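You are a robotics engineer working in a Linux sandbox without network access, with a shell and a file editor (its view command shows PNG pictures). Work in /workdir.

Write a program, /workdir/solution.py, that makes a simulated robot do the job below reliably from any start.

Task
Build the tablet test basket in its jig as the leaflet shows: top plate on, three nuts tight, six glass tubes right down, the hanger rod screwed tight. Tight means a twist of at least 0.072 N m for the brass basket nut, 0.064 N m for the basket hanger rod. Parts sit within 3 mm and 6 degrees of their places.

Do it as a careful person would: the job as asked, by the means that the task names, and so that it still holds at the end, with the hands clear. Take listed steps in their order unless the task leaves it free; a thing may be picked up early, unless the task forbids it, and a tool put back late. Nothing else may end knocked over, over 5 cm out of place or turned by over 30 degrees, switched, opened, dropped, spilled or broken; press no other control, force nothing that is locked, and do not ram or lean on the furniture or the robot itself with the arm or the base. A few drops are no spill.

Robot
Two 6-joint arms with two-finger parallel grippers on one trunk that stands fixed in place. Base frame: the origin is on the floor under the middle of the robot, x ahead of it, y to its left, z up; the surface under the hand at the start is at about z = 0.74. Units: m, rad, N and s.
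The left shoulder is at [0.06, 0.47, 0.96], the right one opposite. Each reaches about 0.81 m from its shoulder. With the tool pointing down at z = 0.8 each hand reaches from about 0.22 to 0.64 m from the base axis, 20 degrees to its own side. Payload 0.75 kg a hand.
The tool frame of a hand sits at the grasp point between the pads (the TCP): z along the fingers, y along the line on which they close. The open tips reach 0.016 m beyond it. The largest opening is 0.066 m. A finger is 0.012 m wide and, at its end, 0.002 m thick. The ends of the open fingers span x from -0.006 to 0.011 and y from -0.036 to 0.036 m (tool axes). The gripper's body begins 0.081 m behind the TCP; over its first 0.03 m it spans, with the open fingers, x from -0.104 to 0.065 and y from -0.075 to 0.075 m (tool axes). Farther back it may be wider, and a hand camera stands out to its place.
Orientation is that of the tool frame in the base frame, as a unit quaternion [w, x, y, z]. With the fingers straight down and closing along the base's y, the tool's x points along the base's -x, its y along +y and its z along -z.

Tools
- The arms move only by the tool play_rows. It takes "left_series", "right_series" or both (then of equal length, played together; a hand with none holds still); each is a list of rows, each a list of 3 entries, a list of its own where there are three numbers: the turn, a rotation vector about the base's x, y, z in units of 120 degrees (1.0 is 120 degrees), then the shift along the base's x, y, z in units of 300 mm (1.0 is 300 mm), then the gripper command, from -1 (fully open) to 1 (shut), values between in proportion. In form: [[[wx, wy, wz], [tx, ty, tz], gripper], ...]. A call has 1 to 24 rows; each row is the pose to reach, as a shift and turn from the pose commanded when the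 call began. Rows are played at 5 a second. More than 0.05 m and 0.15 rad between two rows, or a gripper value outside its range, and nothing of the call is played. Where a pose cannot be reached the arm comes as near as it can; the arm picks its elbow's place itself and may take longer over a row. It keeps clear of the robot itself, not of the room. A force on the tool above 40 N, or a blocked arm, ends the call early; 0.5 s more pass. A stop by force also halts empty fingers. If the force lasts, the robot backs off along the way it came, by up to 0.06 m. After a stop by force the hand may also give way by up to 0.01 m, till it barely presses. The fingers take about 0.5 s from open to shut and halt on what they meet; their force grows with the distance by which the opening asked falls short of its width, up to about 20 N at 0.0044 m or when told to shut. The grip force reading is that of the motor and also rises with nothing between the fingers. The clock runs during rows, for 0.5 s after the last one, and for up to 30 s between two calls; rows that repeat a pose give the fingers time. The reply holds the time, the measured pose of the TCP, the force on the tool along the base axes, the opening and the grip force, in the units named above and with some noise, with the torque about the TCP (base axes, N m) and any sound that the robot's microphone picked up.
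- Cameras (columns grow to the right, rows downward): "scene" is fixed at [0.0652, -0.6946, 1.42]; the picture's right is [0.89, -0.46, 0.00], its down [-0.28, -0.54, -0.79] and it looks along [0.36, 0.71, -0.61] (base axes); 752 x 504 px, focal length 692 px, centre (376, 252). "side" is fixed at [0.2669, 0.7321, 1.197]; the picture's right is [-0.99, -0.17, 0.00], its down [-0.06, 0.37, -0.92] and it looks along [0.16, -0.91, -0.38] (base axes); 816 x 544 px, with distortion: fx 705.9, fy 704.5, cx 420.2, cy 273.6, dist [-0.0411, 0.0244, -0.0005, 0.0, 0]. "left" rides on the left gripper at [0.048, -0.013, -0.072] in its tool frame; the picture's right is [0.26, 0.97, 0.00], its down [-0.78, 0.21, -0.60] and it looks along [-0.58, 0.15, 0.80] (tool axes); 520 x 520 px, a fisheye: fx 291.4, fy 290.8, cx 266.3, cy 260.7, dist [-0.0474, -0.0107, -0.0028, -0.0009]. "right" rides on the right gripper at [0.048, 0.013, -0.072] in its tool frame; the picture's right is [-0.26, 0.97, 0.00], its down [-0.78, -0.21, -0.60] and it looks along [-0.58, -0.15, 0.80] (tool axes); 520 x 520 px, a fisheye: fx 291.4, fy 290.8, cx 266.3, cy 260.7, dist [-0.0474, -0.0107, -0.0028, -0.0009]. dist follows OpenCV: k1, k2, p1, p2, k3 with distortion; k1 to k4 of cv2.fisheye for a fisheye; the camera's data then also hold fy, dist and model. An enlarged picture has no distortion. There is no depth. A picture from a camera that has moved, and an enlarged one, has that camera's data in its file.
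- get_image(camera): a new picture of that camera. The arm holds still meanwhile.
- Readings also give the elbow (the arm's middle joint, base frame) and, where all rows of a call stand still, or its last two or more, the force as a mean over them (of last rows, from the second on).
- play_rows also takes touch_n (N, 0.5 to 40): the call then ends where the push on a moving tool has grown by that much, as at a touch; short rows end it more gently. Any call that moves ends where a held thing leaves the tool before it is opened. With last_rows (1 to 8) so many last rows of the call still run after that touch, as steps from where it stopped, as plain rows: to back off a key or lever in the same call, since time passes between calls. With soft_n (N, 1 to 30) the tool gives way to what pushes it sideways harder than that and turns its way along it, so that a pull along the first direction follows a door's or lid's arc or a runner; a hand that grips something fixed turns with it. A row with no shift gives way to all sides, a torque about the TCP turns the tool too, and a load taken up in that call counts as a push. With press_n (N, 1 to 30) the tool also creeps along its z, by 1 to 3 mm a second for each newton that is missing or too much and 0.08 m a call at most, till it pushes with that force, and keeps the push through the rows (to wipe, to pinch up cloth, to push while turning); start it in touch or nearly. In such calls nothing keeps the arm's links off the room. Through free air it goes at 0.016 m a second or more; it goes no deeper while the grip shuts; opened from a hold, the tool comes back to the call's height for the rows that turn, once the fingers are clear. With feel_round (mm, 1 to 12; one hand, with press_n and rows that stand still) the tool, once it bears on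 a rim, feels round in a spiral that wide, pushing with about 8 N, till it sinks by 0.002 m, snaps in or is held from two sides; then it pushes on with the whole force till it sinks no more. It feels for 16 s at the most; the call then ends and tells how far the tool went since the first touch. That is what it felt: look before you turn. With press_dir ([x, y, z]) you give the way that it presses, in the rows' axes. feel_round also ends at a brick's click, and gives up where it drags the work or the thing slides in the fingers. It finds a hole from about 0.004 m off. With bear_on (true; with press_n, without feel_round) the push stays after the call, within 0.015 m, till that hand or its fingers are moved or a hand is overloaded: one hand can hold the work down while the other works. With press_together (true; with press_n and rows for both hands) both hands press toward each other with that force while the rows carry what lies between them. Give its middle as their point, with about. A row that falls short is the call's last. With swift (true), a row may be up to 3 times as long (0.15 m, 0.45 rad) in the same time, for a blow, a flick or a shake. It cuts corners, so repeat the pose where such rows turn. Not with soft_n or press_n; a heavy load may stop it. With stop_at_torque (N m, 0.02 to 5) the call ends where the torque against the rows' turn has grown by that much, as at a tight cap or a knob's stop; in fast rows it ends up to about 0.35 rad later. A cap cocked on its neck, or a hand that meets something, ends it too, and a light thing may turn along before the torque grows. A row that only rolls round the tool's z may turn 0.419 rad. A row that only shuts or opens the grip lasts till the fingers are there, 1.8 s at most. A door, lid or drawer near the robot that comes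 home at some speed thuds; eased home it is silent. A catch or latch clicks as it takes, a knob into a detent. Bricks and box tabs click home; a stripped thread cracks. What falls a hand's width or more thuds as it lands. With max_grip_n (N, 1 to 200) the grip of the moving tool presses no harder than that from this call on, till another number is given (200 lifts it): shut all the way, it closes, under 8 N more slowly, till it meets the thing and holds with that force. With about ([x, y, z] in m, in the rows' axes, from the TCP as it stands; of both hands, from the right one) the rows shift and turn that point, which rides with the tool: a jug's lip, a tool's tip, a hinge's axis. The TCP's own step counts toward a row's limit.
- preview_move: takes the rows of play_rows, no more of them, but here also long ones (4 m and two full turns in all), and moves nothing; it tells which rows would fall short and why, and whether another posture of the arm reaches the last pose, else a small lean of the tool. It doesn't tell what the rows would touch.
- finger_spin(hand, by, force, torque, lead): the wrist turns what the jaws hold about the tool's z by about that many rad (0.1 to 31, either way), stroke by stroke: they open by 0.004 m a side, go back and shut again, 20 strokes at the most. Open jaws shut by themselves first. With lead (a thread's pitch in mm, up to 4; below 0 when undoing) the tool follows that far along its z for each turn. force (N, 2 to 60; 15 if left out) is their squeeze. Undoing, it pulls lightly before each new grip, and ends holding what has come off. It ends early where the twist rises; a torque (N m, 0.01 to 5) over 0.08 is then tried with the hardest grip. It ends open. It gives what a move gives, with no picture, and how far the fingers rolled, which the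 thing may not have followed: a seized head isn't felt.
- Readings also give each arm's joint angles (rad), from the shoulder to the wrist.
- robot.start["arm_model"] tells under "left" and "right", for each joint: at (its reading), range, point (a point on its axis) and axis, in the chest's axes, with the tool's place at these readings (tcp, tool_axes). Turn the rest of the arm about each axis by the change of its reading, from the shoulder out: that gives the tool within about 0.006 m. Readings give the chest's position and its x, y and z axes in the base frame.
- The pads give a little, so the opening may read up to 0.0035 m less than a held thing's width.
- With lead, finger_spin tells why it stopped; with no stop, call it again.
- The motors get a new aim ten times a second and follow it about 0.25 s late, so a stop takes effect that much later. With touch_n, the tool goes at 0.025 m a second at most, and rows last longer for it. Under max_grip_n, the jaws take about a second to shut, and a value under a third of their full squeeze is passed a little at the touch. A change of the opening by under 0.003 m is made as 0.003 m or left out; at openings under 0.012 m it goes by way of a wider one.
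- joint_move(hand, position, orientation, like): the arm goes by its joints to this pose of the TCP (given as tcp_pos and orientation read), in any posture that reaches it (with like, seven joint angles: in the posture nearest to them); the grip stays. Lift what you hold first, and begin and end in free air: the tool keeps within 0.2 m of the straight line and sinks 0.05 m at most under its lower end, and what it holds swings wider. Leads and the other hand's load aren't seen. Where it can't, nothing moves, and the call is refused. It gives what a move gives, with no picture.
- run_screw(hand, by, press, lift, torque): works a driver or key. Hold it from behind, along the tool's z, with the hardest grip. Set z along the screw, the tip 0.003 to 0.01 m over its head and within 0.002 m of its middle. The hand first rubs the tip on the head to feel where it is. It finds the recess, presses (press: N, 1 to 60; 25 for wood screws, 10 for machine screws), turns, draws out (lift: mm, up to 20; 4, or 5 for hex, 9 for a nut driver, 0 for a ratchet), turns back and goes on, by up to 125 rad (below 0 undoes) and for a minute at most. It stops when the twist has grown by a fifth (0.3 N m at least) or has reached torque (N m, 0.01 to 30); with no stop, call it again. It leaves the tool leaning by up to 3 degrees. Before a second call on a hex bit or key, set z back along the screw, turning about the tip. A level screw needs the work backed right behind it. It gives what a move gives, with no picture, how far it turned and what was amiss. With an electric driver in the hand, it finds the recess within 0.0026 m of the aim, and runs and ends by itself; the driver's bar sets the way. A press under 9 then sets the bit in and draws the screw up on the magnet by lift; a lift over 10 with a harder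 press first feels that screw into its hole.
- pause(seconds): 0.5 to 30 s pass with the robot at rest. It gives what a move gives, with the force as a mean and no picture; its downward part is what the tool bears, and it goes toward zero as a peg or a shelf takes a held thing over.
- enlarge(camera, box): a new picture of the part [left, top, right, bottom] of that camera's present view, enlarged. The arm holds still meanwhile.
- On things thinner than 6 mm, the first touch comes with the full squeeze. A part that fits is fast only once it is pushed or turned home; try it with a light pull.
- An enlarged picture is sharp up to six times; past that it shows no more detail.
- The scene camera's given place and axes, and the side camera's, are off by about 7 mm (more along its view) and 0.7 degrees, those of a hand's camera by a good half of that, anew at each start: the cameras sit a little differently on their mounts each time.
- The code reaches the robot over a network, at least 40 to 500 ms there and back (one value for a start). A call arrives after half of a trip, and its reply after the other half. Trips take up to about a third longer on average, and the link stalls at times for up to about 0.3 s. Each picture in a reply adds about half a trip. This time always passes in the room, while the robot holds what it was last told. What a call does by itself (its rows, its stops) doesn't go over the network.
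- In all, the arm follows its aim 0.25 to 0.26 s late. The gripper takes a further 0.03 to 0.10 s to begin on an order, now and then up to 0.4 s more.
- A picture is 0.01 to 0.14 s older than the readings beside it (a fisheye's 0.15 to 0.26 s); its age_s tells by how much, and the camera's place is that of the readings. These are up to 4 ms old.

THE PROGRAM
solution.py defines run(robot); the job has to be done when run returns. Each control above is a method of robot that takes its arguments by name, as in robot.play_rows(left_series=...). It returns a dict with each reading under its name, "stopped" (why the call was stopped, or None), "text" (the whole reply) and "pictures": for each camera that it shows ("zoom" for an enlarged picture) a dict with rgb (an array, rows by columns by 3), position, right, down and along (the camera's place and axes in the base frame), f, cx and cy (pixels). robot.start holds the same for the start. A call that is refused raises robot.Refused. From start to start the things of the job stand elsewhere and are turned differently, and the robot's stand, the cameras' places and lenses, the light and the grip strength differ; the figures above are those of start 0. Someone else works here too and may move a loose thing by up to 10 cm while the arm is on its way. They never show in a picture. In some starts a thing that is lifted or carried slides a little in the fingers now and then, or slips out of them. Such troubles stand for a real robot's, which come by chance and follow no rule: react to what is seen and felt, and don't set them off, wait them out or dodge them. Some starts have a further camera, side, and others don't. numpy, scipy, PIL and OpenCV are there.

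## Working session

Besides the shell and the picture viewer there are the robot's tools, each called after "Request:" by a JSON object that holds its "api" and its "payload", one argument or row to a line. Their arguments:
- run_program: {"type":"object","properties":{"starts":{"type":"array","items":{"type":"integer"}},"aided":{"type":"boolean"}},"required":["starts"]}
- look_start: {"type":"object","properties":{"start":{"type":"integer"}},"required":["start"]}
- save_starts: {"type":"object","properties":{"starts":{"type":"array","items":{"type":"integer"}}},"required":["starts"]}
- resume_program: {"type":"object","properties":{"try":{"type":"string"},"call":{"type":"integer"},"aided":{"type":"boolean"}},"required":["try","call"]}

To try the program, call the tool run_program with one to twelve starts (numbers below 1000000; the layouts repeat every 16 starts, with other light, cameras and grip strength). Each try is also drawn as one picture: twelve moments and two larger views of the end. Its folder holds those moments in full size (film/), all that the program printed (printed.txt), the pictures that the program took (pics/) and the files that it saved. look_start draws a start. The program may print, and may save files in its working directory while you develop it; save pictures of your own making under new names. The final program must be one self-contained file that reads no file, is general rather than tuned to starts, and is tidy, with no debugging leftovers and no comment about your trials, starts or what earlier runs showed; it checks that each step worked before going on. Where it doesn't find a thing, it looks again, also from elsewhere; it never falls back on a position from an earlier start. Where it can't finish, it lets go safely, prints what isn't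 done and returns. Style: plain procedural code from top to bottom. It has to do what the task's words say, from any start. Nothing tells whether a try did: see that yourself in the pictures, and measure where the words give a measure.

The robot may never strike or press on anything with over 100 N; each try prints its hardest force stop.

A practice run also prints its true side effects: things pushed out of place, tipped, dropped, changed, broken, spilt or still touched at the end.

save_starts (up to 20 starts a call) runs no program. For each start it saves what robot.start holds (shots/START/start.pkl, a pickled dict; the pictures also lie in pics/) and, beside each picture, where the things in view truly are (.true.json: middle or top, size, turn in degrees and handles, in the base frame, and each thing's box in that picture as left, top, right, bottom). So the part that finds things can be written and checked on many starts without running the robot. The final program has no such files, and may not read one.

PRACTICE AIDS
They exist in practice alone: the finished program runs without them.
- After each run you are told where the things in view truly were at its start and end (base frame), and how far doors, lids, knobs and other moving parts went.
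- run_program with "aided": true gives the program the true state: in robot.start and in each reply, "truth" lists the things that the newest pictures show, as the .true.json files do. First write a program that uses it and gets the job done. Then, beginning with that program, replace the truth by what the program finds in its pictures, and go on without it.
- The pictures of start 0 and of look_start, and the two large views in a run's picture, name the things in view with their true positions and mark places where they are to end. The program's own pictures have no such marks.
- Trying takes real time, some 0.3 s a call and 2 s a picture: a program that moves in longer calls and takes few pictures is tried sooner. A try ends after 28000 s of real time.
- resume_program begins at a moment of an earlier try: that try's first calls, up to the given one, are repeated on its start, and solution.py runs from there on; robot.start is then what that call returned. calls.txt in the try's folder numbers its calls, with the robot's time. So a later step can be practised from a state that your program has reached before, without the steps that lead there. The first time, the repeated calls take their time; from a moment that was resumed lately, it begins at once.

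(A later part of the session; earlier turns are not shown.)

```bash
cd /workdir; cat src/h_screw.py src/i_run.py
```

```text
# ---------------------------------------------------------------- screwing

PITCH = 0.0007
TWIST, FIRM_TWIST = 0.1, 0.2
LAST_TURN = 1.0
STROKE_SPARE = 0.008
BEAR_DOWN = 0.0015


def plan_strokes(job, thing):
    """The arm, tilt and range of spins with which the thing is best screwed down, or None."""
    costs = grasp_costs(job, thing, 0.015, STROKE_SPARE)
    step, best = SPINS[1], (np.inf, None)
    for arm, tilt in np.ndindex(costs.shape[:2]):
        joints = np.array([joints_for(job["arms"][arm], hold_on(thing, spin, TILTS[tilt])) for spin in SPINS])
        flips = np.abs(joints - np.roll(joints, 1, 0)).max(1) > 0.45
        for first in range(len(SPINS)):
            for count in range(3, 28):
                span = np.arange(first, first + count + 1) % len(SPINS)
                if costs[arm, tilt, span].max() == np.inf or flips[span[1:]].any():
                    break
                cost = 14 / (count * step) + 0.4 * costs[arm, tilt, span].max()
                if cost < best[0]:
                    best = (cost, (job["arms"][arm], TILTS[tilt], (first + count) * step, first * step))
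    return best[1]


def sweep(arm, thing, tilt, start, end, step):
    """The commands that carry the fingers round the thing from one (spin, height) to another."""
    count = int(abs(end[0] - start[0]) / step) + 1
    tools = [hold_on(moved([thing], shift(z=z))[0], spin, tilt) for spin, z in np.linspace(start, end, count + 1)[1:]]
    return commands_for(arm, [joints_for(arm, tool) for tool in tools])


def regrip(arm, thing, tilt, start, end):
    """Open, swing to the other spin and shut. True if the fingers are then on the thing."""
    wide = grip_for(GRIP_WIDTH[thing["kind"]] + STROKE_SPARE)
    *swinging, resting = sweep(arm, thing, tilt, start, end, 0.41 / (1 + 1.5 * abs(np.sin(tilt))))
    steps = [(command, wide) for command in [arm["command"], *swinging, swinging[-1], resting]] + [(resting, 1)]
    return play(arm, steps, swift=True) and abs(arm["width"] - GRIP_WIDTH[thing["kind"]]) < 0.004


def stroke(arm, thing, tilt, start, end, step, twist):
    """Turn the gripped thing. Returns the spin that the fingers got to, and whether the twist stopped them."""
    steps = [(command, 1) for command in sweep(arm, thing, tilt, start, end, step)[:-1]]
    free = play(arm, steps, swift=step > 0.12, stop_at_torque=twist)
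    now = heading((inverse(thing["pose"]) @ located(arm))[:3, 1]) - np.pi / 2
    between_ends = (start[0] + end[0]) / 2
    return between_ends + wrap(now - between_ends), not free and "torque" in arm["stopped"]


def run_down(arm, thing, tilt, first, last, height):
    """Turn in strokes from first to last spin. Returns the (spin, height) at which the twist stopped two, or None."""
    spin, stops = (first + last) / 2, 0
    for _ in range(int(60 / (first - last)) + 6):
        start = (first + last) / 2 if stops else first
        if not regrip(arm, thing, tilt, (spin, height), (start, height)):
            return None
        step = (0.3 if height > 0.0012 and not stops else 0.2) / (1 + 1.5 * abs(np.sin(tilt)))
        sunk = max(height - PITCH * (start - last) / (2 * np.pi), 0)
        spin, stopped = stroke(arm, thing, tilt, (start, height - BEAR_DOWN), (last, sunk - BEAR_DOWN), step, TWIST)
        height = max(height - PITCH * (start - spin) / (2 * np.pi), 0)
        stops += stopped
        if stops == 2:
            return spin, height
    return None


def tighten(arm, thing, tilt, first, last, height):
    """Run the part down and end with a slow, firmer stroke, as a stop by twist turns it back a little.

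    Returns the height at which the part came to a stop, or None.
    """
    stop = run_down(arm, thing, tilt, first, last, height)
    if stop is None:
        return None
    start, height = min((first + last + LAST_TURN) / 2, first), stop[1]
    if not regrip(arm, thing, tilt, stop, (start, height)):
        return None
    stroke(arm, thing, tilt, (start, height - BEAR_DOWN), (first + last - start, height - BEAR_DOWN), 0.06, FIRM_TWIST)
    return height


def screw_down(job, thing):
    """Screw a part that sits on its thread down till it is tight. One that is gone is struck from the basket."""
    kind = thing["kind"]
    job["basket"] = without(job["basket"], thing)
    seat = min(open_seats(job, kind), key=lambda seat: length(seat[:3, 3] - thing["pose"][:3, 3]))
    seated = {"kind": kind, "pose": pose(None, seat[:3, 3])}
    height, strokes, stopped_at = thing["pose"][2, 3] - seat[2, 3], plan_strokes(job, seated), None
    if strokes is None:
        job["basket"].append(thing)
        return False
    arm, tilt, first, last = strokes
    grip = shift(z=height) @ hold_on(seated, (first + last) / 2, tilt)
    with_it = {**job, "basket": job["basket"] + [thing]}
    make_way(with_it, arm)
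    travel(with_it, arm, shift(z=0.02) @ grip, GRIP_WIDTH[kind] + STROKE_SPARE)
    move = basket_move(job, basket_views(job, arm, thing), seat, [thing])
    if move is not None:
        off = shift(*(apply(move, seat[:3, 3]) - seat[:3, 3]))
        if glide(arm, off @ grip):
            stopped_at = tighten(arm, moved([seated], off)[0], tilt, first, last, height)
    let_go(arm, GRIP_WIDTH[kind] + STROKE_SPARE)
    sits = inspect(job, arm, seated)
    if sits is None:
        job["unsure"].append({"kind": kind, "pose": thing["pose"]})
        return False
    height = np.clip(sits[2, 3] - seat[2, 3], 0, THREAD[kind])
    tight = stopped_at is not None and min(height, (height + stopped_at) / 2) < 0.0015
    job["basket"].append({**moved([seated], shift(z=0 if tight else height))[0], "tight": tight})
    return tight


# ---------------------------------------------------------------- the job

def prepare(job):
    """Find the jig, calibrate both arms on it and list the loose parts."""
    for arm in job["arms"]:
        jump(arm, backward(arm["hand"], resting_place(arm)))
    for arm in job["arms"]:
        if not calibrate_arm(job, arm):
            return False
        if arm is job["arms"][0]:
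            anchor_room(job, arm)
            go_high(arm, resting_place(arm))
    survey(job)
    return True


def free_hand(job, arm):
    """After a setback: set down what the hand still holds, and lift it clear."""
    if arm["held"] and still_held(arm):
        thing = in_hand(arm)
        kind = thing["kind"]
        stands = kind == "plate" or (upright(thing) and kind != "rod")
        resting = np.eye(4) if stands else laid_down(kind, heading(thing["pose"][:, 2]))
        places = [spot @ resting @ pose(rot_z(spin))
                  for spot in resting_spots(job, max(LENGTH[kind] / 2, RADIUS[kind])) for spin in SPINS]
        costs = [posture_cost(arm, tool_for(arm, place), HOVER) + 4 * tool_for(arm, place)[2, 2] for place in places]
        if places and set_down(job, arm, places[int(np.argmin(costs))]):
            return
    let_go(arm, min(arm["width"] + 0.008, FULL_OPENING))


def carry_out(job, plan):
    """Make a planned move. False if the table has to be looked at again."""
    arm, outcome = plan["arm"], take_hold(job, plan)
    if outcome == "replan":
        return True
    if outcome == "held" and plan.get("slide"):
        if plan["thing"]["kind"] == "rod":
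            job["slid"] += (plan["goal"] - plan["thing"]["pose"])[:3, 3] * [1, 1, 0]
        leave_on_table(job, arm, plan["goal"])
        return False
    lifted = outcome == "held" and lift(job, arm)
    if lifted and (insert(job, plan) if plan["final"] else set_down(job, arm, plan["goal"])):
        return True
    free_hand(job, arm)
    return False


def finished(job, kind):
    return sum(kind not in THREAD or thing.get("tight", False) for thing in fitted(job, kind))


def fit_all(job, kind):
    """Fit all parts of this kind. After a setback the table is looked over again."""
    setbacks = 0
    for _ in range(8 * NEEDED[kind] + 10):
        if finished(job, kind) == NEEDED[kind] or setbacks > 5:
            break
        slack = [thing for thing in fitted(job, kind) if kind in THREAD and not thing.get("tight")]
        if slack:
            setbacks += not screw_down(job, slack[0])
            continue
        plan = choose_move(job, kind)
        if plan is None:
            job["bumps"] = []
        if plan is None or not carry_out(job, plan):
            setbacks += 1
            survey(job)
    return finished(job, kind) == NEEDED[kind]


def run(robot):
    job = {"arms": [new_arm(robot, hand) for hand in HANDS], "basket": [], "loose": [], "unsure": [], "bumps": [],
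           "surveys": 0, "slid": np.zeros(3), "free": np.zeros(MAP_SIZE[::-1], np.float32)}
    if not prepare(job):
        print("Not done: the jig was not found, so nothing was fitted.")
        return
    done = all(fit_all(job, kind) for kind in NEEDED)
    make_way(job, None)
    lacking = ["%d %s" % (count - finished(job, kind), kind) for kind, count in NEEDED.items()
               if finished(job, kind) < count]
    print("The basket is built." if done else "Not done. Not fitted or not tight: " + ", ".join(lacking))
```

```bash
cd /workdir; cat runs/035_start117/dev.txt | cut -c1-200 | tail -60; cat dev/z6.py; cat dev/z7.py; cat dev/z8.py
```

```text
[32 53s cpu4] calibrated left True 7
[63 106s cpu7] calibrated right True 7
[136 206s cpu15] survey ['j'] nut(468,416) tube(500,61) nut(405,296) tube(487,-146) nut(300,107) plate(309,213) rod(478,190) tube(305,-211) tube(299,-159) tube(364,-204) tube(293,-107)
[136 206s cpu15] PLAN plate left final tilt 0 cost 0.0 from [309. 213. 752.] to [408.  78. 818.] grip 10
[136 206s cpu15] SAVED 
[139 220s cpu15]   find_again [ 0.55 -0.24 -0.85 -0.04 -0.02 -0.09] ['0.78']
[141 225s cpu15]     settle True [-0.69  0.31 -1.43]
[142 226s cpu15]   fetch held w 12.6 g 26.0 F [ 0.1 -0.9  0.8]
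[145 230s cpu15]     held True [ 0.07 -0.02 -0.1  -0.07  0.68  0.02] ['0.78', '0.78']
[148 237s cpu16]     held True [ 0.02  0.   -0.07  0.01 -0.01  0.03] ['0.64', '0.64']
[148 237s cpu16]     seat (array([-0.17,  0.15, -0.36,  0.18, -0.1 , -0.14]), 'part', array([ 0.79,  0.23, 19.22, -0.13, -0.13,  0.14])) ['0.63']
[148 237s cpu16]    truth [('plate', [0.391, 0.08, 0.849], 30.0, 1, {}), ('frame', [0.392, 0.08, 0.788], -90.0, 0, {})]
[149 239s cpu16]     lower 16.5  left [-0.41 -0.04 17.5  -0.26  0.21  0.14] w 12.6 g 26.4 F [ 1.3 -1.4 -1.1] M [-0.1  -0.07 -0.02]
[149 239s cpu16]     settle True [ 0.24 -0.33  1.  ]
[150 241s cpu16]     lower 7.5  left [ 1.04  0.32  7.6   0.17 -0.16  0.02] w 12.6 g 26.1 F [ 0.9 -2.3 -1. ] M [ 0.08  0.04 -0.03]
[150 241s cpu16]     snag 12 True
[151 243s cpu16]     lower -1.0  left [ 0.96 -0.18  1.14 -0.14  0.03 -0.08] w 12.6 g 26.2 F [-0.3  0.8  0.2] M [ 0.08  0.05 -0.04]
[151 243s cpu16]   enter True [([0.392, 0.081, 0.831], 30.0, 0)]
[155 248s cpu16]   inspect [ 0.02 -0.26  0.15  0.06  0.22  0.17] ['0.65', '0.66', '0.29'] [([0.392, 0.08, 0.83], 30.0, 0)]
[155 248s cpu16] move_one True
[155 248s cpu18] PLAN nut left final tilt 0 cost 0.9 from [468. 416. 747.] to [449.  78. 824.] grip 5
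[155 248s cpu18] SAVED 
[159 259s cpu18]   find_again [ 0.11  0.39  0.42  0.01  0.   -0.  ] ['0.59']
[163 266s cpu18]     settle True [1.23 0.34 0.65]
[164 268s cpu18]   fetch held w 14.1 g 25.9 F [ 2.8 -0.7  1.6]
[167 272s cpu19]     held True [-0.1  -0.27 -0.15 -0.07 -0.76  0.  ] ['0.71', '0.61']
[171 278s cpu19]     held True [-0.08 -0.01  0.05  0.02  0.05  0.  ] ['0.61', '0.61']
[171 278s cpu19]     seat (array([ 0.22, -0.13, -0.53,  0.06,  0.06,  0.01]), 'part', array([-0.04,  0.43, 13.41,  0.05,  0.05, -0.15])) ['0.63']
[171 278s cpu19]    truth [('plate', [0.392, 0.08, 0.83], 30.0, 0, {}), ('frame', [0.392, 0.08, 0.788], -90.0, 0, {})]
[172 281s cpu19]     lower 9.5  left [-1.5   0.21  6.21  0.02  0.52  0.28] w 14.1 g 25.9 F [-3.7  2.8 -3.2] M [-0.11 -0.18 -0.03]
[175 286s cpu19]     settle True [-0.6   0.94 -0.71]
[176 288s cpu19]     lower 2.2 [([0.433, 0.08, 0.835], 174.0, 0)] left [-0.4   0.2   6.07 -0.11 -0.23 -0.07] w 14.1 g 26.0 F [-4.7  4.9 -0.7] M [-0.07 -0.09 -0.03]
[179 289s cpu19]     held True [ 0.2   0.   -0.13 -0.03 -0.44  0.  ] ['0.67', '0.67']
[179 289s cpu19]     seat (array([ 0.62, -0.09, -0.23,  0.02,  0.05, -0.16]), 'part', array([-0.46,  0.16,  5.95, -0.11, -0.66,  0.09])) ['0.66']
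[179 289s cpu19]    truth [('plate', [0.392, 0.08, 0.83], 30.0, 0, {}), ('frame', [0.392, 0.08, 0.788], -90.0, 0, {})]
[179 289s cpu19]   enter True [([0.433, 0.08, 0.835], 174.0, 0)]
[184 296s cpu20]   inspect [-0.24  0.23  0.8   0.07  0.09  0.  ] ['0.66', '0.66', '0.61'] [([0.433, 0.08, 0.835], 174.0, 0)]
[184 296s cpu20] move_one True
[184 296s cpu20] SAVED 
[184 296s cpu20] END rss 351 MB
exec(open('lib.py').read())
R='/workdir/runs/034_start117/pics/'
ns=sorted(int(f.split('_')[-1][:-4]) for f in glob.glob('/workdir/runs/035_start117/job_*.pkl'))
job=job_of('035_start117',ns[1]); arm=job['arms'][0]
j0=json.load(open(R+'000_left.json'))
st=pickle.load(open('/workdir/runs/035_start117/log.pkl','rb'))[0]
# nominal mount from any zoom of run 035
log,views=views_of('035_start117'); v=views[0]; cam=camera_pose(json.load(open(v['file'].replace('.png','.json'))))
nominal=inverse(forward('left',v['q']))@cam
def pic(n,width,centre):
    j=json.load(open(R+'%d_zoom.json'%n)); rgb=cv2.imread(R+'%d_zoom.png'%n)[:,:,::-1]
    arm['q']=backward('left',camera_pose(j)@inverse(nominal)); arm['width']=width
    local=apply(inverse(located(arm)@arm['mount']),centre() if callable(centre) else centre)
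    side=int(len(rgb)*min(5000*length(local)/j['f'],1)); scale=side/len(rgb)
    view={'image':prep(rgb,side),'slopes':{},'focal':scale*j['f'],'centre':scale*np.array([j['cx'],j['cy']])-0.5,'camera':located(arm)@arm['mount'],'q':arm['q'],'width':width}
    return {**view,'clear':clear_of_fingers(view,arm['mount'],(side,side))}
SH=[]
_m=match
def match(*a,**k):
    r=_m(*a,**k); SH.append('%.2f'%r[1]); return r
def replay(show=False):
    nut=min(loose(job,'nut'),key=lambda t:length(middle(t)[:2]-(0.388,0.299)))
    seat=max(open_seats(job,'nut'),key=lambda s:s[0,3])
    tool=hold_on({'kind':'nut','pose':np.eye(4)},0,0); arm['held']={'kind':'nut','pose':inverse(tool)}
    v=pic(198,0.0139,lambda:middle(in_hand(arm))); ok=measure_held(job,arm,v); print(198,ok,six(tool@arm['held']['pose']),SH); SH.clear()
    ims=[draw(v,outline(v,[in_hand(arm)]),2)]
    for n in (202,207,212,219,224,230,234,239):
        w=pic(n,0.0139,job['basket'][0]['pose'][:3,3]+0.05*UP); v=pic(n+1,0.0139,lambda:middle(in_hand(arm)))
        ok=measure_held(job,arm,v); s1=list(SH); SH.clear()
        mv=basket_move(job,[w,v],seat,[in_hand(arm)])
        f=None if mv is None else six(inverse(mv@seat)@in_hand(arm)['pose'])
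        print(n,ok,'in hand',six(tool@arm['held']['pose']),s1,'| seat',None if mv is None else six(inverse(seat)@mv@seat),SH,'| foot',f, '' if f is None else '%.1f'%(length(f[:2])+f[2])); SH.clear()
        ims.append(draw(v,outline(v,[in_hand(arm)]),2))
    cv2.imwrite('m.png',montage(ims,5,380))
if __name__=='__main__': replay()
import re,glob,numpy as np
rows=[]
for f in sorted(glob.glob('/workdir/runs/0[23]*/dev.txt')):
    if f.split('/')[3]<'022': continue
    L=open(f).read().split('\n'); kind=None; part=None; low=None; hover=None
    for l in L:
        m=re.search(r'PLAN (\w+) (left|right) final tilt (\S+)',l)
        if m: kind,tilt=m.group(1),m.group(3)
        m=re.search(r"seat .*'part', array\(\[(.*?)\]\)",l)
        if m: hover=part; part=np.array([float(x) for x in m.group(1).split(',')])
        elif ' seat None' in l: hover=part; part=None
        m=re.search(r'lower 2.2 .*?(left|right) \[(.*?)\]',l)
        if m: low=np.array([float(x) for x in m.group(2).split()])
        m=re.search(r'enter (\w+) (.*)',l)
        if m and kind in('nut','rod'):
            rows.append((f.split('/')[3],kind,tilt,m.group(1),part,low,m.group(2)))
np.set_printoptions(precision=1,suppress=True)
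for k in('nut','rod'):
    A=[r for r in rows if r[1]==k and r[3]=='True' and r[4] is not None]
    z=np.array([r[4][2] for r in A]); d=np.array([np.hypot(*r[4][:2]) for r in A]); zl=np.array([r[5][2] for r in A])
    P=[0,5,25,50,75,90,97,100]
    print(k,len(A),'z',np.percentile(z,P),'lat',np.percentile(d,P),'sum',np.percentile(z+d,P),'z by joints',np.percentile(zl,P))
    for r in sorted(A,key=lambda r:-r[4][2]-np.hypot(*r[4][:2]))[:8]: print('   ',r[0],r[2],r[4],r[5][:3],r[6])
for r in rows:
    if r[3]!='True': print('REJ',*r)
import re,glob,pickle,numpy as np
for run in '030_start64 032_start91 032_start103 027_start49 027_start63 023_start27 030_start73 023_start18 026_start39 026_start41 027_start61 028_start71 032_start105'.split():
    L=open(f'/workdir/runs/{run}/dev.txt').read().split('\n')
    log=pickle.load(open(f'/workdir/runs/{run}/log.pkl','rb'))[0]
    T={l[0]:l[3].get('truth') for l in log if l[1]=='enlarge'}
    print('=====',run); kind=None
    for i,l in enumerate(L):
        m=re.search(r'PLAN (\w+) ',l)
        if m: kind=m.group(1)
        if ' enter ' in l and kind in('nut','rod'):
            m=re.search(r"seat .*'part', array\(\[(.*?)\]\)",L[i-1])
            if not m: continue
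            p=np.array([float(x) for x in m.group(1).split(',')])
            if p[2]+np.hypot(*p[:2])<7.2: continue
            n=int(l[1:].split()[0])
            for x in L[i-5:i+1]:
                if 'held' not in x: print(x[:200])
            for k in [k for k in T if n-12<=k<=n+6 and T[k]]:
                print('      ',k,[(t['name'].split()[-1],t['centre'],t['tilt']) for t in T[k] if t['centre'][2]>0.785 and t['name'].split()[-1] in('frame','plate',kind)])
```

```bash
cd /workdir; for s in 112 113 115 117 118 119 120 121 123 125 126 127; do d=runs/034_start$s; echo "== $s calls $(wc -l < $d/calls.txt) joint_moves $(grep -c joint_move $d/calls.txt) : $(cat $d/printed.txt | tail -1)"; done; head -20 runs/034_start112/calls.txt | cut -c1-200
```

```text
== 112 calls 819 joint_moves 12 : The basket is built.
== 113 calls 631 joint_moves 12 : The basket is built.
== 115 calls 588 joint_moves 12 : The basket is built.
== 117 calls 873 joint_moves 2 : Not done. Not fitted or not tight: 3 nut, 6 tube, 1 rod
== 118 calls 870 joint_moves 14 : The basket is built.
== 119 calls 610 joint_moves 13 : The basket is built.
== 120 calls 616 joint_moves 14 : The basket is built.
== 121 calls 699 joint_moves 14 : The basket is built.
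== 123 calls 601 joint_moves 13 : The basket is built.
== 125 calls 655 joint_moves 12 : The basket is built.
== 126 calls 928 joint_moves 14 : The basket is built.
== 127 calls 740 joint_moves 13 : The basket is built.
1 1.6 s joint_move
2 3.2 s joint_move
3 7.1 s play_rows
4 8.5 s play_rows
5 9.7 s pause
6 9.9 s enlarge
7 11.3 s play_rows
8 12.5 s pause
9 12.7 s enlarge
10 14.1 s play_rows
11 15.3 s pause
12 15.5 s enlarge
13 16.6 s enlarge
14 17.0 s enlarge
15 20.6 s play_rows
16 21.7 s pause
17 22.0 s enlarge
18 25.5 s play_rows
19 26.7 s pause
20 26.9 s enlarge
```

```bash
cd /workdir/dev; timeout 300 python3 z6.py 2>&1 | cut -c1-260; sed -n 190,245p ../runs/034_start117/calls.txt | tr '\n' ';'; grep -n "CONVINCING =\|LEAD_IN =" ../src/*.py
```

```text
198 True [-1.65 -0.26 -0.46  0.07 -0.74  0.  ] ['0.71', '0.71']
202 True in hand [-2.24 -0.59 -1.36 -0.02 -1.14 -0.  ] ['0.57', '0.55'] | seat [-0.86 -0.12 -1.05 -0.02 -0.16 -0.03] ['0.67', '0.67'] | foot [ -0.07   0.32  12.73  -0.11  -0.14 -50.04] 13.1
207 True in hand [-2.02 -0.41 -2.05  0.02 -1.69 -0.  ] ['0.63', '0.63'] | seat [ 0.58 -1.5  -0.72  0.59  0.28  0.02] ['0.66', '0.65'] | foot [ -0.74   0.85   6.17  -0.79  -1.17 -49.85] 7.3
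212 True in hand [-1.69 -0.31 -2.28  0.06 -3.26  0.  ] ['0.61', '0.61'] | seat [-0.83 -0.32 -1.01  0.14 -0.14  0.22] ['0.63', '0.63'] | foot [ -0.5    1.46   9.92  -0.63  -0.81 -50.46] 11.5
219 True in hand [-1.6  -0.23 -2.43  0.18 -3.43  0.  ] ['0.64', '0.64'] | seat [ 1.08 -1.09 -1.28  0.25  0.26 -0.06] ['0.65', '0.64'] | foot [ -1.01   0.62   5.97  -0.14  -0.26 -49.54] 7.2
224 True in hand [-1.46 -0.21 -2.47  0.32 -4.14  0.01] ['0.67', '0.67'] | seat [ 2.77 -2.04  4.88 -0.06  0.13  0.25] ['0.22', '0.35'] | foot [ -2.44   1.2    9.63   0.16  -0.36 -49.95] 12.3
230 True in hand [-1.5  -0.16 -2.49  0.45 -3.3   0.01] ['0.70', '0.66'] | seat None ['0.12', '0.19'] | foot None 
234 True in hand [-1.38 -0.13 -2.56  0.56 -3.88  0.01] ['0.65', '0.65'] | seat None ['0.18', '0.25'] | foot None 
239 True in hand [-1.5  -0.2  -2.37  0.59 -4.47  0.01] ['0.55', '0.61'] | seat None ['0.12', '0.19'] | foot None 
190 299.3 s enlarge;191 301.2 s play_rows;192 302.7 s play_rows;193 304.6 s play_rows;194 306.0 s pause;195 306.5 s enlarge;196 307.1 s enlarge;197 308.9 s play_rows;198 310.4 s pause;199 310.8 s enlarge;200 311.4 s enlarge;201 313.2 s play_rows;202 314.7 s pause;203 315.1 s enlarge;204 315.7 s enlarge;205 317.7 s play_rows;206 319.1 s pause;207 319.5 s enlarge;208 320.1 s enlarge;209 322.0 s play_rows;210 325.8 s play_rows;211 327.3 s pause;212 327.7 s enlarge;213 329.6 s play_rows;214 331.5 s play_rows;215 333.0 s play_rows;216 335.1 s play_rows;217 336.8 s play_rows;218 339.9 s play_rows;219 341.4 s pause;220 341.7 s enlarge;221 342.4 s enlarge;222 345.3 s play_rows;223 346.7 s pause;224 347.1 s enlarge;225 347.7 s enlarge;226 351.5 s play_rows;227 352.9 s pause;228 353.3 s enlarge;229 353.9 s enlarge;230 356.0 s play_rows;231 357.4 s pause;232 357.8 s enlarge;233 358.4 s enlarge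;234 362.1 s play_rows;235 363.6 s pause;236 364.0 s enlarge;237 364.6 s enlarge;238 367.6 s play_rows;239 369.0 s pause;240 369.4 s enlarge;241 369.9 s enlarge;242 372.2 s play_rows;243 373.7 s pause;244 374.1 s enlarge;245 374.7 s enlarge;../src/e_find.py:10:CONVINCING = {"plate": 0.4, "nut": 0.32, "tube": 0.28, "rod": 0.33}
../src/f_plan.py:165:LEAD_IN = {"plate": STUD_TOP - SHOULDER, "nut": STUD_TOP - SHOULDER - PLATE_TOP,
```

```bash
cd /workdir/dev; timeout 300 python3 z7.py 2>&1 | cut -c1-200; cat ../src/b_arm.py
```

```text
nut 212 z [1.7 3.5 4.1 4.4 4.9 5.2 6.1 7.7] lat [0.  0.2 0.3 0.5 0.9 1.1 1.5 2.1] sum [2.1 3.9 4.6 5.1 5.6 6.1 7.1 8. ] z by joints [2.2 3.3 4.1 4.4 4.9 5.2 5.9 7.3]
    030_start64 28 [ 0.5 -0.5  7.2 -0.2 -0.7 -0. ] [-0.4  0.3  5.1] [([0.533, -0.021, 0.838], 128.0, 1)]
    032_start91 0 [ 0.2 -0.   7.7 -0.3 -0.3  0.2] [-0.1 -0.2  6.1] [([0.483, 0.129, 0.838], -25.0, 1)]
    032_start103 28 [ 0.1 -0.4  7.4 -0.2 -0.5 -0.2] [-0.4  0.2  7.3] [([0.483, -0.072, 0.839], 85.0, 1)]
    027_start49 0 [-1.1  0.6  6.5 -0.1 -0.9  0.6] [0.6 0.2 5.5] [([0.483, 0.129, 0.837], 48.0, 1)]
    027_start63 0 [-0.6 -1.2  6.2  0.3  0.4 -0.1] [-0.1 -0.9  4.2] [([0.422, 0.045, 0.836], -70.0, 0)]
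    023_start27 0 [ 0.3 -0.4  6.7  0.3 -0.3  0.1] [-0.5 -0.1  6. ] [([0.421, 0.094, 0.836], -129.0, 0)]
    030_start73 20 [-2.1 -0.5  5.1 -0.7 -0.9  0.2] [-1.1 -0.1  4.6] [([0.472, -0.006, 0.836], 43.0, 0)]
    028_start65 0 [-1.6 -0.5  5.2 -0.1 -0.8  0.3] [ 0.4 -1.1  5.7] []
rod 76 z [2.4 3.4 4.2 4.6 5.1 5.5 6.  6.2] lat [0.1 0.2 0.4 0.7 0.9 1.2 1.5 2.4] sum [3.5 4.1 4.8 5.3 5.8 6.4 6.8 7.4] z by joints [1.5 3.5 4.1 4.6 4.9 5.4 5.7 5.8]
    032_start105 20 [ 1.2 -0.   6.1  0.1  0.3 -0. ] [0.5 0.2 4.6] [([0.493, 0.03, 0.888], 54.0, 0)]
    032_start96 28 [ 0.4 -0.7  6.   0.2  0.   0.3] [ 0.  -0.5  5. ] [([0.493, -0.02, 0.887], 89.0, 0)]
    026_start32 28 [ 0.9  1.   5.5 -0.2  0.1 -0.3] [0.4 0.8 4.4] [([0.492, -0.02, 0.887], 82.0, 0)]
    022_start9 20 [ 1.8 -0.   5.  -0.3  0.2  0.3] [1.4 0.5 4.5] [([0.492, 0.029, 0.886], 54.0, 0)]
    029_start73 20 [ 0.5 -0.3  5.9 -0.   0.1 -0.4] [ 0.1 -1.1  4.5] [([0.492, 0.03, 0.888], 54.0, 0)]
    027_start57 20 [ 0.7  1.4  5.  -0.3  0.6  0. ] [0.6 1.3 5.2] [([0.492, 0.03, 0.887], 54.0, 0)]
    023_start18 0 [-1.  -0.2  5.5  0.1  0.8 -0.1] [ 1.2 -1.1  4.7] [([0.441, 0.13, 0.887], 50.0, 1)]
    032_start110 20 [-0.2  0.1  6.2  0.1  0.1  0.2] [1.8 0.1 5.5] [([0.492, 0.08, 0.886], 83.0, 0)]
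REJ 023_start18 rod 0 False [-1.1 -0.1  7.5  0.2  0.7 -0. ] [-0.6 -1.   7.8 -0.4 -0.  -0.1] [([0.442, 0.13, 0.886], 120.0, 0)]
REJ 023_start18 rod 0 False [-0.8  0.3  7.7  0.2  0.9 -0.1] [ 0.3 -0.9  8.  -0.2 -0.1 -0.1] [([0.442, 0.13, 0.886], 120.0, 0)]
REJ 024_start13 rod 28 False None [ 0.8  0.4  5.3 -0.1 -0.1 -0.2] [([0.491, -0.019, 0.887], 51.0, 0)]
REJ 026_start39 nut 28 False [ 2.5 -0.5 10.1  0.2  0.1  0.5] [ 0.9 -0.2  7.4  0.  -0.2  0.3] [([0.422, -0.109, 0.841], 18.0, 1)]
REJ 026_start41 nut 20 False [ 1.9 -0.8  6.3 -0.3 -0.6  0. ] [ 2.3 -0.9  6.8 -0.2 -0.5 -0. ] [([0.534, 0.029, 0.838], 93.0, 1)]
REJ 027_start61 nut 28 False [ 2.7 -2.   7.  -0.  -0.8  0.3] [ 2.2 -0.9  6.8  0.  -0.2 -0.1] [([0.535, -0.023, 0.838], 147.0, 1)]
REJ 028_start71 nut 28 False [ 1.3 -0.2  9.4 -0.  -1.   0. ] [-0.3  0.6  6.7  0.3 -0.2 -0. ] []
REJ 032_start105 nut 20 False [ 4.2 -0.2 10.  -0.2 -0.9  0.1] [ 3.5  0.1 10.1  0.1 -0.2  0.1] [([0.536, 0.027, 0.841], 72.0, 1)]


# An arm's "error" holds six joint offsets, the shift of its base, and the turn and shift of its tool.

def located(arm, q=None):
    """Where the tool truly is in the room when the joints read q."""
    q = arm["q"] if q is None else q
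    return shift(*arm["error"][6:9]) @ forward(arm["hand"], q + arm["error"][:6]) @ nudge(arm["error"][9:])


def joints_for(arm, tool):
    as_read = shift(*-arm["error"][6:9]) @ tool @ inverse(nudge(arm["error"][9:]))
    return backward(arm["hand"], as_read) - arm["error"][:6]


def within_reach(q):
    return bool((q > JOINT_LOW).all() and (q < JOINT_HIGH).all())


def lag(q, way):
    """How far the soft joints trail their command, from weight and from friction against their way."""
    forearm = rot_y(q[1] + q[2])
    tool = forearm @ rot_z(q[3]) @ rot_y(q[4])
    out = FOREARM * forearm[0, 2] + 0.07 * tool[0, 2]
    load = 1.6 * (rot_y(q[1]) @ UPPER_ARM)[0] + out
    pull = np.array([-tool[1, 2], tool[0, 2], 0.0])
    sag = np.array([0, 7.5 + 27 * load, 26 * out, 12 * pull @ forearm[:, 2], 16 * pull @ tool[:, 1], 0])
    drag = np.array([2.7, 3.5 + 27 * load, 9, 2.3, 2.5, 3.2])
    return (sag - way * drag) / 1000


# ---------------------------------------------------------------- moving

def new_arm(robot, hand):
    picture = robot.start["pictures"][hand]
    arm = {"robot": robot, "hand": hand, "error": np.zeros(15), "grip": -1.0, "fixes": [], "held": None,
           "lens": (picture["f"], np.array([picture["cx"], picture["cy"]]), np.array(picture["rgb"].shape[1::-1]))}
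    take_reading(arm, robot.start)
    arm["mount"] = inverse(located(arm)) @ camera_pose(picture)
    return arm


def take_reading(arm, reply):
    hand = arm["hand"]
    turn = Rotation.from_quat(np.roll(reply[hand + "_orientation"], -1)).as_matrix()
    arm["q"] = backward(hand, pose(turn, reply[hand + "_tcp_pos"]))
    arm["width"] = reply[hand + "_width"]
    arm["force"] = np.array(reply[hand + "_wrist_force"])
    arm["torque"] = np.array(reply[hand + "_torque"])
    arm["rested"] = False


def come_to_rest(arm):
    """Pictures are older than the readings, so the arm has to stand still a little before one is taken."""
    if not arm["rested"]:
        take_reading(arm, arm["robot"].pause(seconds=0.5))
        arm["rested"] = True


def jump(arm, q):
    """Go by the joints to q. Afterwards the commanded pose is known again."""
    arm["command"] = q - lag(q, 0)
    tool = forward(arm["hand"], arm["command"])
    turn = np.roll(Rotation.from_matrix(tool[:3, :3]).as_quat(), 1).tolist()
    try:
        take_reading(arm, arm["robot"].joint_move(hand=arm["hand"], position=tool[:3, 3].tolist(), orientation=turn))
    except arm["robot"].Refused:
        arm["command"] = arm["q"]


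def play(arm, steps, **options):
    """Play (joint command, grip) steps as rows. False if the robot stopped early."""
    hand, rows, last, pace = arm["hand"], [], arm["command"], 3.3 if options.get("swift") else 1
    for command, grip in steps:
        a, b = forward(hand, last), forward(hand, command)
        count = int(max(length(b[:3, 3] - a[:3, 3]) / 0.04, length(rotvec(b @ inverse(a))) / 0.13) / pace) + 1
        rows += [(last + (command - last) * (i + 1) / count, grip) for i in range(count)]
        last = command
    for first in range(0, len(rows), 24):
        origin, series = forward(hand, arm["command"]), []
        for command, grip in rows[first:first + 24]:
            tool = forward(hand, command)
            series.append([(rotvec(tool @ inverse(origin)) / np.radians(120)).tolist(),
                           ((tool[:3, 3] - origin[:3, 3]) / 0.3).tolist(), float(grip)])
        try:
            reply = arm["robot"].play_rows(**{hand + "_series": series}, **options)
        except arm["robot"].Refused:
            arm["stopped"] = "refused"
            return False
        take_reading(arm, reply)
        arm["command"], arm["grip"] = command, grip
        if reply["stopped"] or "out of reach" in reply["text"]:
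            arm["stopped"] = reply["stopped"] or "out of reach"
            jump(arm, arm["q"])
            return False
    return True


def commands_for(arm, path):
    """Joint commands that pull the soft joints along the path, wait for them, and then just bear their weight."""
    commands, way, last = [], np.zeros(6), arm["q"]
    for q in path + path[-1:]:
        moving = np.abs(q - last) > 0.001
        way, last = np.where(moving, np.sign(q - last), way), np.where(moving, q, last)
        commands.append(q - lag(q, way))
    return commands + [path[-1] - lag(path[-1], 0)]


def follow(arm, path, grip=None):
    """Go along a path of joint angles. What a free arm misses its end by is made up for in the next moves."""
    if not play(arm, [(command, arm["grip"] if grip is None else grip) for command in commands_for(arm, path)]):
        return False
    if abs(arm["force"][2]) < 3 and length((located(arm) - located(arm, path[-1]))[:3, 3]) < 0.006:
        arm["command"] = arm["command"] + 0.2 * (arm["q"] - path[-1])
    return True


def straight(arm, start, goal, step):
    count = int(max(length(goal[:3, 3] - start[:3, 3]) / step, length(rotvec(goal @ inverse(start))) / 0.1)) + 1
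    return [joints_for(arm, between(start, goal, (i + 1) / count)) for i in range(count)]


def by_joints(start, goal):
    count = int(np.abs((goal - start) * [1.6, 1.6, 1.2, 1, 1, 1]).max() / 0.11) + 1
    return [start + (goal - start) * (i + 1) / count for i in range(count)]


def glide(arm, goal, step=0.006):
    return follow(arm, straight(arm, located(arm), goal, step))


def grip_for(opening):
    return float(np.clip(1 - 2 * opening / FULL_OPENING, -1, 1))


def set_fingers(arm, opening):
    return play(arm, [(arm["command"], grip_for(opening))] * 2)
```

```bash
cd /workdir; ls runs/034_start117/pics | grep png | sed -n 60,140p | tr '\n' ' '; echo; sed -n 160,260p runs/034_start117/calls.txt | awk '{printf "%s:%s(%s) ", $1,substr($4,1,4),$2}'
```

```text
159_zoom.png 163_zoom.png 164_zoom.png 168_zoom.png 175_zoom.png 178_zoom.png 186_zoom.png 191_zoom.png 198_zoom.png 202_zoom.png 203_zoom.png 207_zoom.png 208_zoom.png 212_zoom.png 213_zoom.png 219_zoom.png 220_zoom.png 224_zoom.png 225_zoom.png 230_zoom.png 231_zoom.png 234_zoom.png 235_zoom.png 239_zoom.png 240_zoom.png 243_zoom.png 244_zoom.png 248_zoom.png 257_zoom.png 258_zoom.png 261_zoom.png 262_zoom.png 266_zoom.png 267_zoom.png 270_zoom.png 271_zoom.png 274_zoom.png 275_zoom.png 278_zoom.png 279_zoom.png 283_zoom.png 284_zoom.png 287_zoom.png 288_zoom.png 291_zoom.png 292_zoom.png 297_zoom.png 298_zoom.png 301_zoom.png 302_zoom.png 305_zoom.png 306_zoom.png 309_zoom.png 310_zoom.png 314_zoom.png 315_zoom.png 318_zoom.png 319_zoom.png 322_zoom.png 323_zoom.png 326_zoom.png 327_zoom.png 331_zoom.png 332_zoom.png 336_zoom.png 344_zoom.png 347_zoom.png 348_zoom.png 351_zoom.png 352_zoom.png 355_zoom.png 356_zoom.png 360_zoom.png 361_zoom.png 364_zoom.png 365_zoom.png 368_zoom.png 369_zoom.png 373_zoom.png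 382_zoom.png 383_zoom.png 
160:play(257.8) 161:play(259.9) 162:play(261.4) 163:play(262.9) 164:play(265.5) 165:paus(266.9) 166:enla(267.3) 167:play(272.3) 168:paus(273.7) 169:enla(274.1) 170:enla(274.6) 171:play(276.6) 172:play(278.5) 173:paus(279.9) 174:enla(280.3) 175:enla(280.9) 176:play(282.8) 177:paus(284.3) 178:enla(284.7) 179:enla(285.3) 180:play(287.2) 181:play(288.6) 182:play(290.2) 183:play(292.1) 184:paus(293.5) 185:enla(293.9) 186:enla(294.7) 187:play(296.9) 188:paus(298.2) 189:enla(298.6) 190:enla(299.3) 191:play(301.2) 192:play(302.7) 193:play(304.6) 194:paus(306.0) 195:enla(306.5) 196:enla(307.1) 197:play(308.9) 198:paus(310.4) 199:enla(310.8) 200:enla(311.4) 201:play(313.2) 202:paus(314.7) 203:enla(315.1) 204:enla(315.7) 205:play(317.7) 206:paus(319.1) 207:enla(319.5) 208:enla(320.1) 209:play(322.0) 210:play(325.8) 211:paus(327.3) 212:enla(327.7) 213:play(329.6) 214:play(331.5) 215:play(333.0) 216:play(335.1) 217:play(336.8) 218:play(339.9) 219:paus(341.4) 220:enla(341.7) 221:enla(342.4) 222:play(345.3) 223:paus(346.7) 224:enla(347.1) 225:enla(347.7) 226:play(351.5) 227:paus(352.9) 228:enla(353.3) 229:enla(353.9) 230:play(356.0) 231:paus(357.4) 232:enla(357.8) 233:enla(358.4) 234:play(362.1) 235:paus(363.6) 236:enla(364.0) 237:enla(364.6) 238:play(367.6) 239:paus(369.0) 240:enla(369.4) 241:enla(369.9) 242:play(372.2) 243:paus(373.7) 244:enla(374.1) 245:enla(374.7) 246:play(377.4) 247:paus(378.8) 248:enla(379.2) 249:enla(379.8) 250:play(383.0) 251:paus(384.4) 252:enla(384.8) 253:enla(385.4) 254:play(388.1) 255:play(392.2) 256:paus(393.6) 257:enla(394.2) 258:enla(394.8) 259:play(397.9) 260:paus(399.3) 
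```

```bash
cd /workdir/dev; cat build.py; cat tr.py; cat full.py; ls -t *.py | head -20
```

```text
import sys,glob
src=''.join(open(f).read() for f in sorted(glob.glob('/workdir/src/*.py')))
if len(sys.argv)>1:
    src=src.replace('\ndef run(robot):','\ndef real_run(robot):')+open('/workdir/dev/wrap.py').read()+'\n'+''.join(open('/workdir/dev/'+f).read() for f in sys.argv[1:])
open('/workdir/solution.py','w').write(src); compile(src,'solution','exec'); print(src.count('\n'),'lines')
# tracing of the main functions
def _trace(name, after=None, before=None):
    f = globals()[name]
    def g(*a, **k):
        if before: before(*a, **k)
        r = f(*a, **k)
        if after: after(r, *a, **k)
        return r
    globals()[name] = g
def tell_plan(p, job, kind, things=True):
    if not things: return
    if p is None: say("PLAN", kind, "NONE"); return
    say("PLAN", kind, p["arm"]["hand"], "slide" if p.get("slide") else "final" if p["final"] else "relay" if p["goal"][2, 2] > 0.9 else "lay", "tilt %.0f cost %.1f" % (np.degrees(p["tilt"]), p["cost"]), "from", np.round(middle(p["thing"]) * 1e3), "to", np.round(p["goal"][:3, 3] * 1e3), "grip %.0f" % (grip_height(p["version"]) * 1e3))
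def near_truth(kind, at=None):
    name = {"nut": "nut", "rod": "hanger rod", "tube": "glass", "plate": "top plate"}[kind]
    T = [t for t in DEV["last"].get("truth", DEV.get("truth", [])) if name in t["name"]]
    if at is not None: T = sorted(T, key=lambda t: length(np.array(t["centre"]) - at))[:1]
    return [(t["centre"], t["yaw"], t["tilt"]) for t in T]
def shares(k):
    return ["%.2f" % l[3][2] for l in DEV["log"][-8:] if l[1] == "match"][-k:]
def checkpoint(job, *a):
    DEV["job"] = job
    if DEV["log"] and [l for l in DEV["log"] if l[1] in ("play_rows", "enlarge", "joint_move")]: save(job)
_trace("plan_move", tell_plan); _trace("plan_clearing", tell_plan)
_trace("prepare", before=lambda job: DEV.update(job=job))
_trace("carry_out", lambda r, job, plan: say("move_one", r), checkpoint)
_trace("screw_down", lambda r, job, thing: say("screw_down", r, near_truth(thing["kind"], middle(thing))), checkpoint)
_trace("find_again", lambda r, job, arm, thing: say("  find_again", None if r is None else six(r @ inverse(thing["pose"]), middle(thing)), shares(1)))
_trace("take_hold", lambda r, job, plan: say("  fetch", r, "w %.1f" % (plan["arm"]["width"] * 1e3), "g", DEV["last"][plan["arm"]["hand"] + "_grasp_force"], "F", plan["arm"]["force"]))
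_trace("measure_held", lambda r, job, arm, view: say("    held", r, six(inverse(DEV["old"]) @ arm["held"]["pose"]), shares(2)), lambda job, arm, view: DEV.update(old=arm["held"]["pose"]))
_trace("sight_seat", lambda r, job, arm, seat: say("    seat", None if r is None else (six(inverse(seat) @ r), "part", six(inverse(r) @ in_hand(arm)["pose"])), shares(1)))
_trace("lower", lambda r, arm, seat, height, *a: status(arm, "    lower %.1f %s" % (height * 1e3, near_truth(arm["held"]["kind"], middle(in_hand(arm))) if r > 0.0025 else ""), seat))
_trace("settle", lambda r, arm, tool, point, *a: say("    settle", r, (apply(located(arm), point) - apply(tool, point)) * 1e3))
_trace("pass_snag", lambda r, arm, seat, height: say("    snag %.0f" % (height * 1e3), r))
_trace("enter", lambda r, job, arm, *a: say("  enter", r, near_truth(arm["held"]["kind"], middle(in_hand(arm)))))
_trace("leave_on_table", lambda r, job, arm, place: say("  left", middle(job["loose"][-1]) * 1e3, near_truth(job["loose"][-1]["kind"], middle(job["loose"][-1]))))
_trace("inspect", lambda r, job, arm, thing: say("  inspect", None if r is None else six(inverse(thing["pose"]) @ r), shares(3), near_truth(thing["kind"], middle(thing))))
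_trace("plan_strokes", lambda r, *a: say("STROKES", r and (r[0]["hand"], np.degrees(r[1:]))))
_trace("free_hand", before=lambda job, arm: say("  free_hand", arm["held"] and arm["held"]["kind"], "w %.1f" % (arm["width"] * 1e3)))
def _tell_stroke(r, arm, thing, tilt, start, end, *a):
    off = (apply(located(arm), PAD) - apply(hold_on(moved([thing], shift(z=end[1]))[0], r[0] if a else end[0], tilt), PAD)) * 1e3
    say("    turn" if a else "    regrip", (round(start[0] - r[0], 2), r[1]) if a else r, "h %.1f" % (end[1] * 1e3), off, "w %.1f" % (arm["width"] * 1e3), "F", arm["force"], "Mz %.2f roll %.2f" % (arm["torque"][2], arm["torque"] @ located(arm)[:3, 2]), near_truth(thing["kind"], middle(thing)) if a else "")
_trace("regrip", _tell_stroke); _trace("stroke", _tell_stroke)
_trace("calibrate_arm", lambda r, job, arm: say("calibrated", arm["hand"], r, len(arm["fixes"])))
def main(robot):
    real_run(robot)
z8.py
z7.py
z6.py
n7.py
final_034.py
n6.py
z4.py
z5.py
z3.py
z2.py
z1.py
tr.py
final_031.py
m2.py
m3.py
p8.py
p7.py
p5.py
p1.py
f9.py
```

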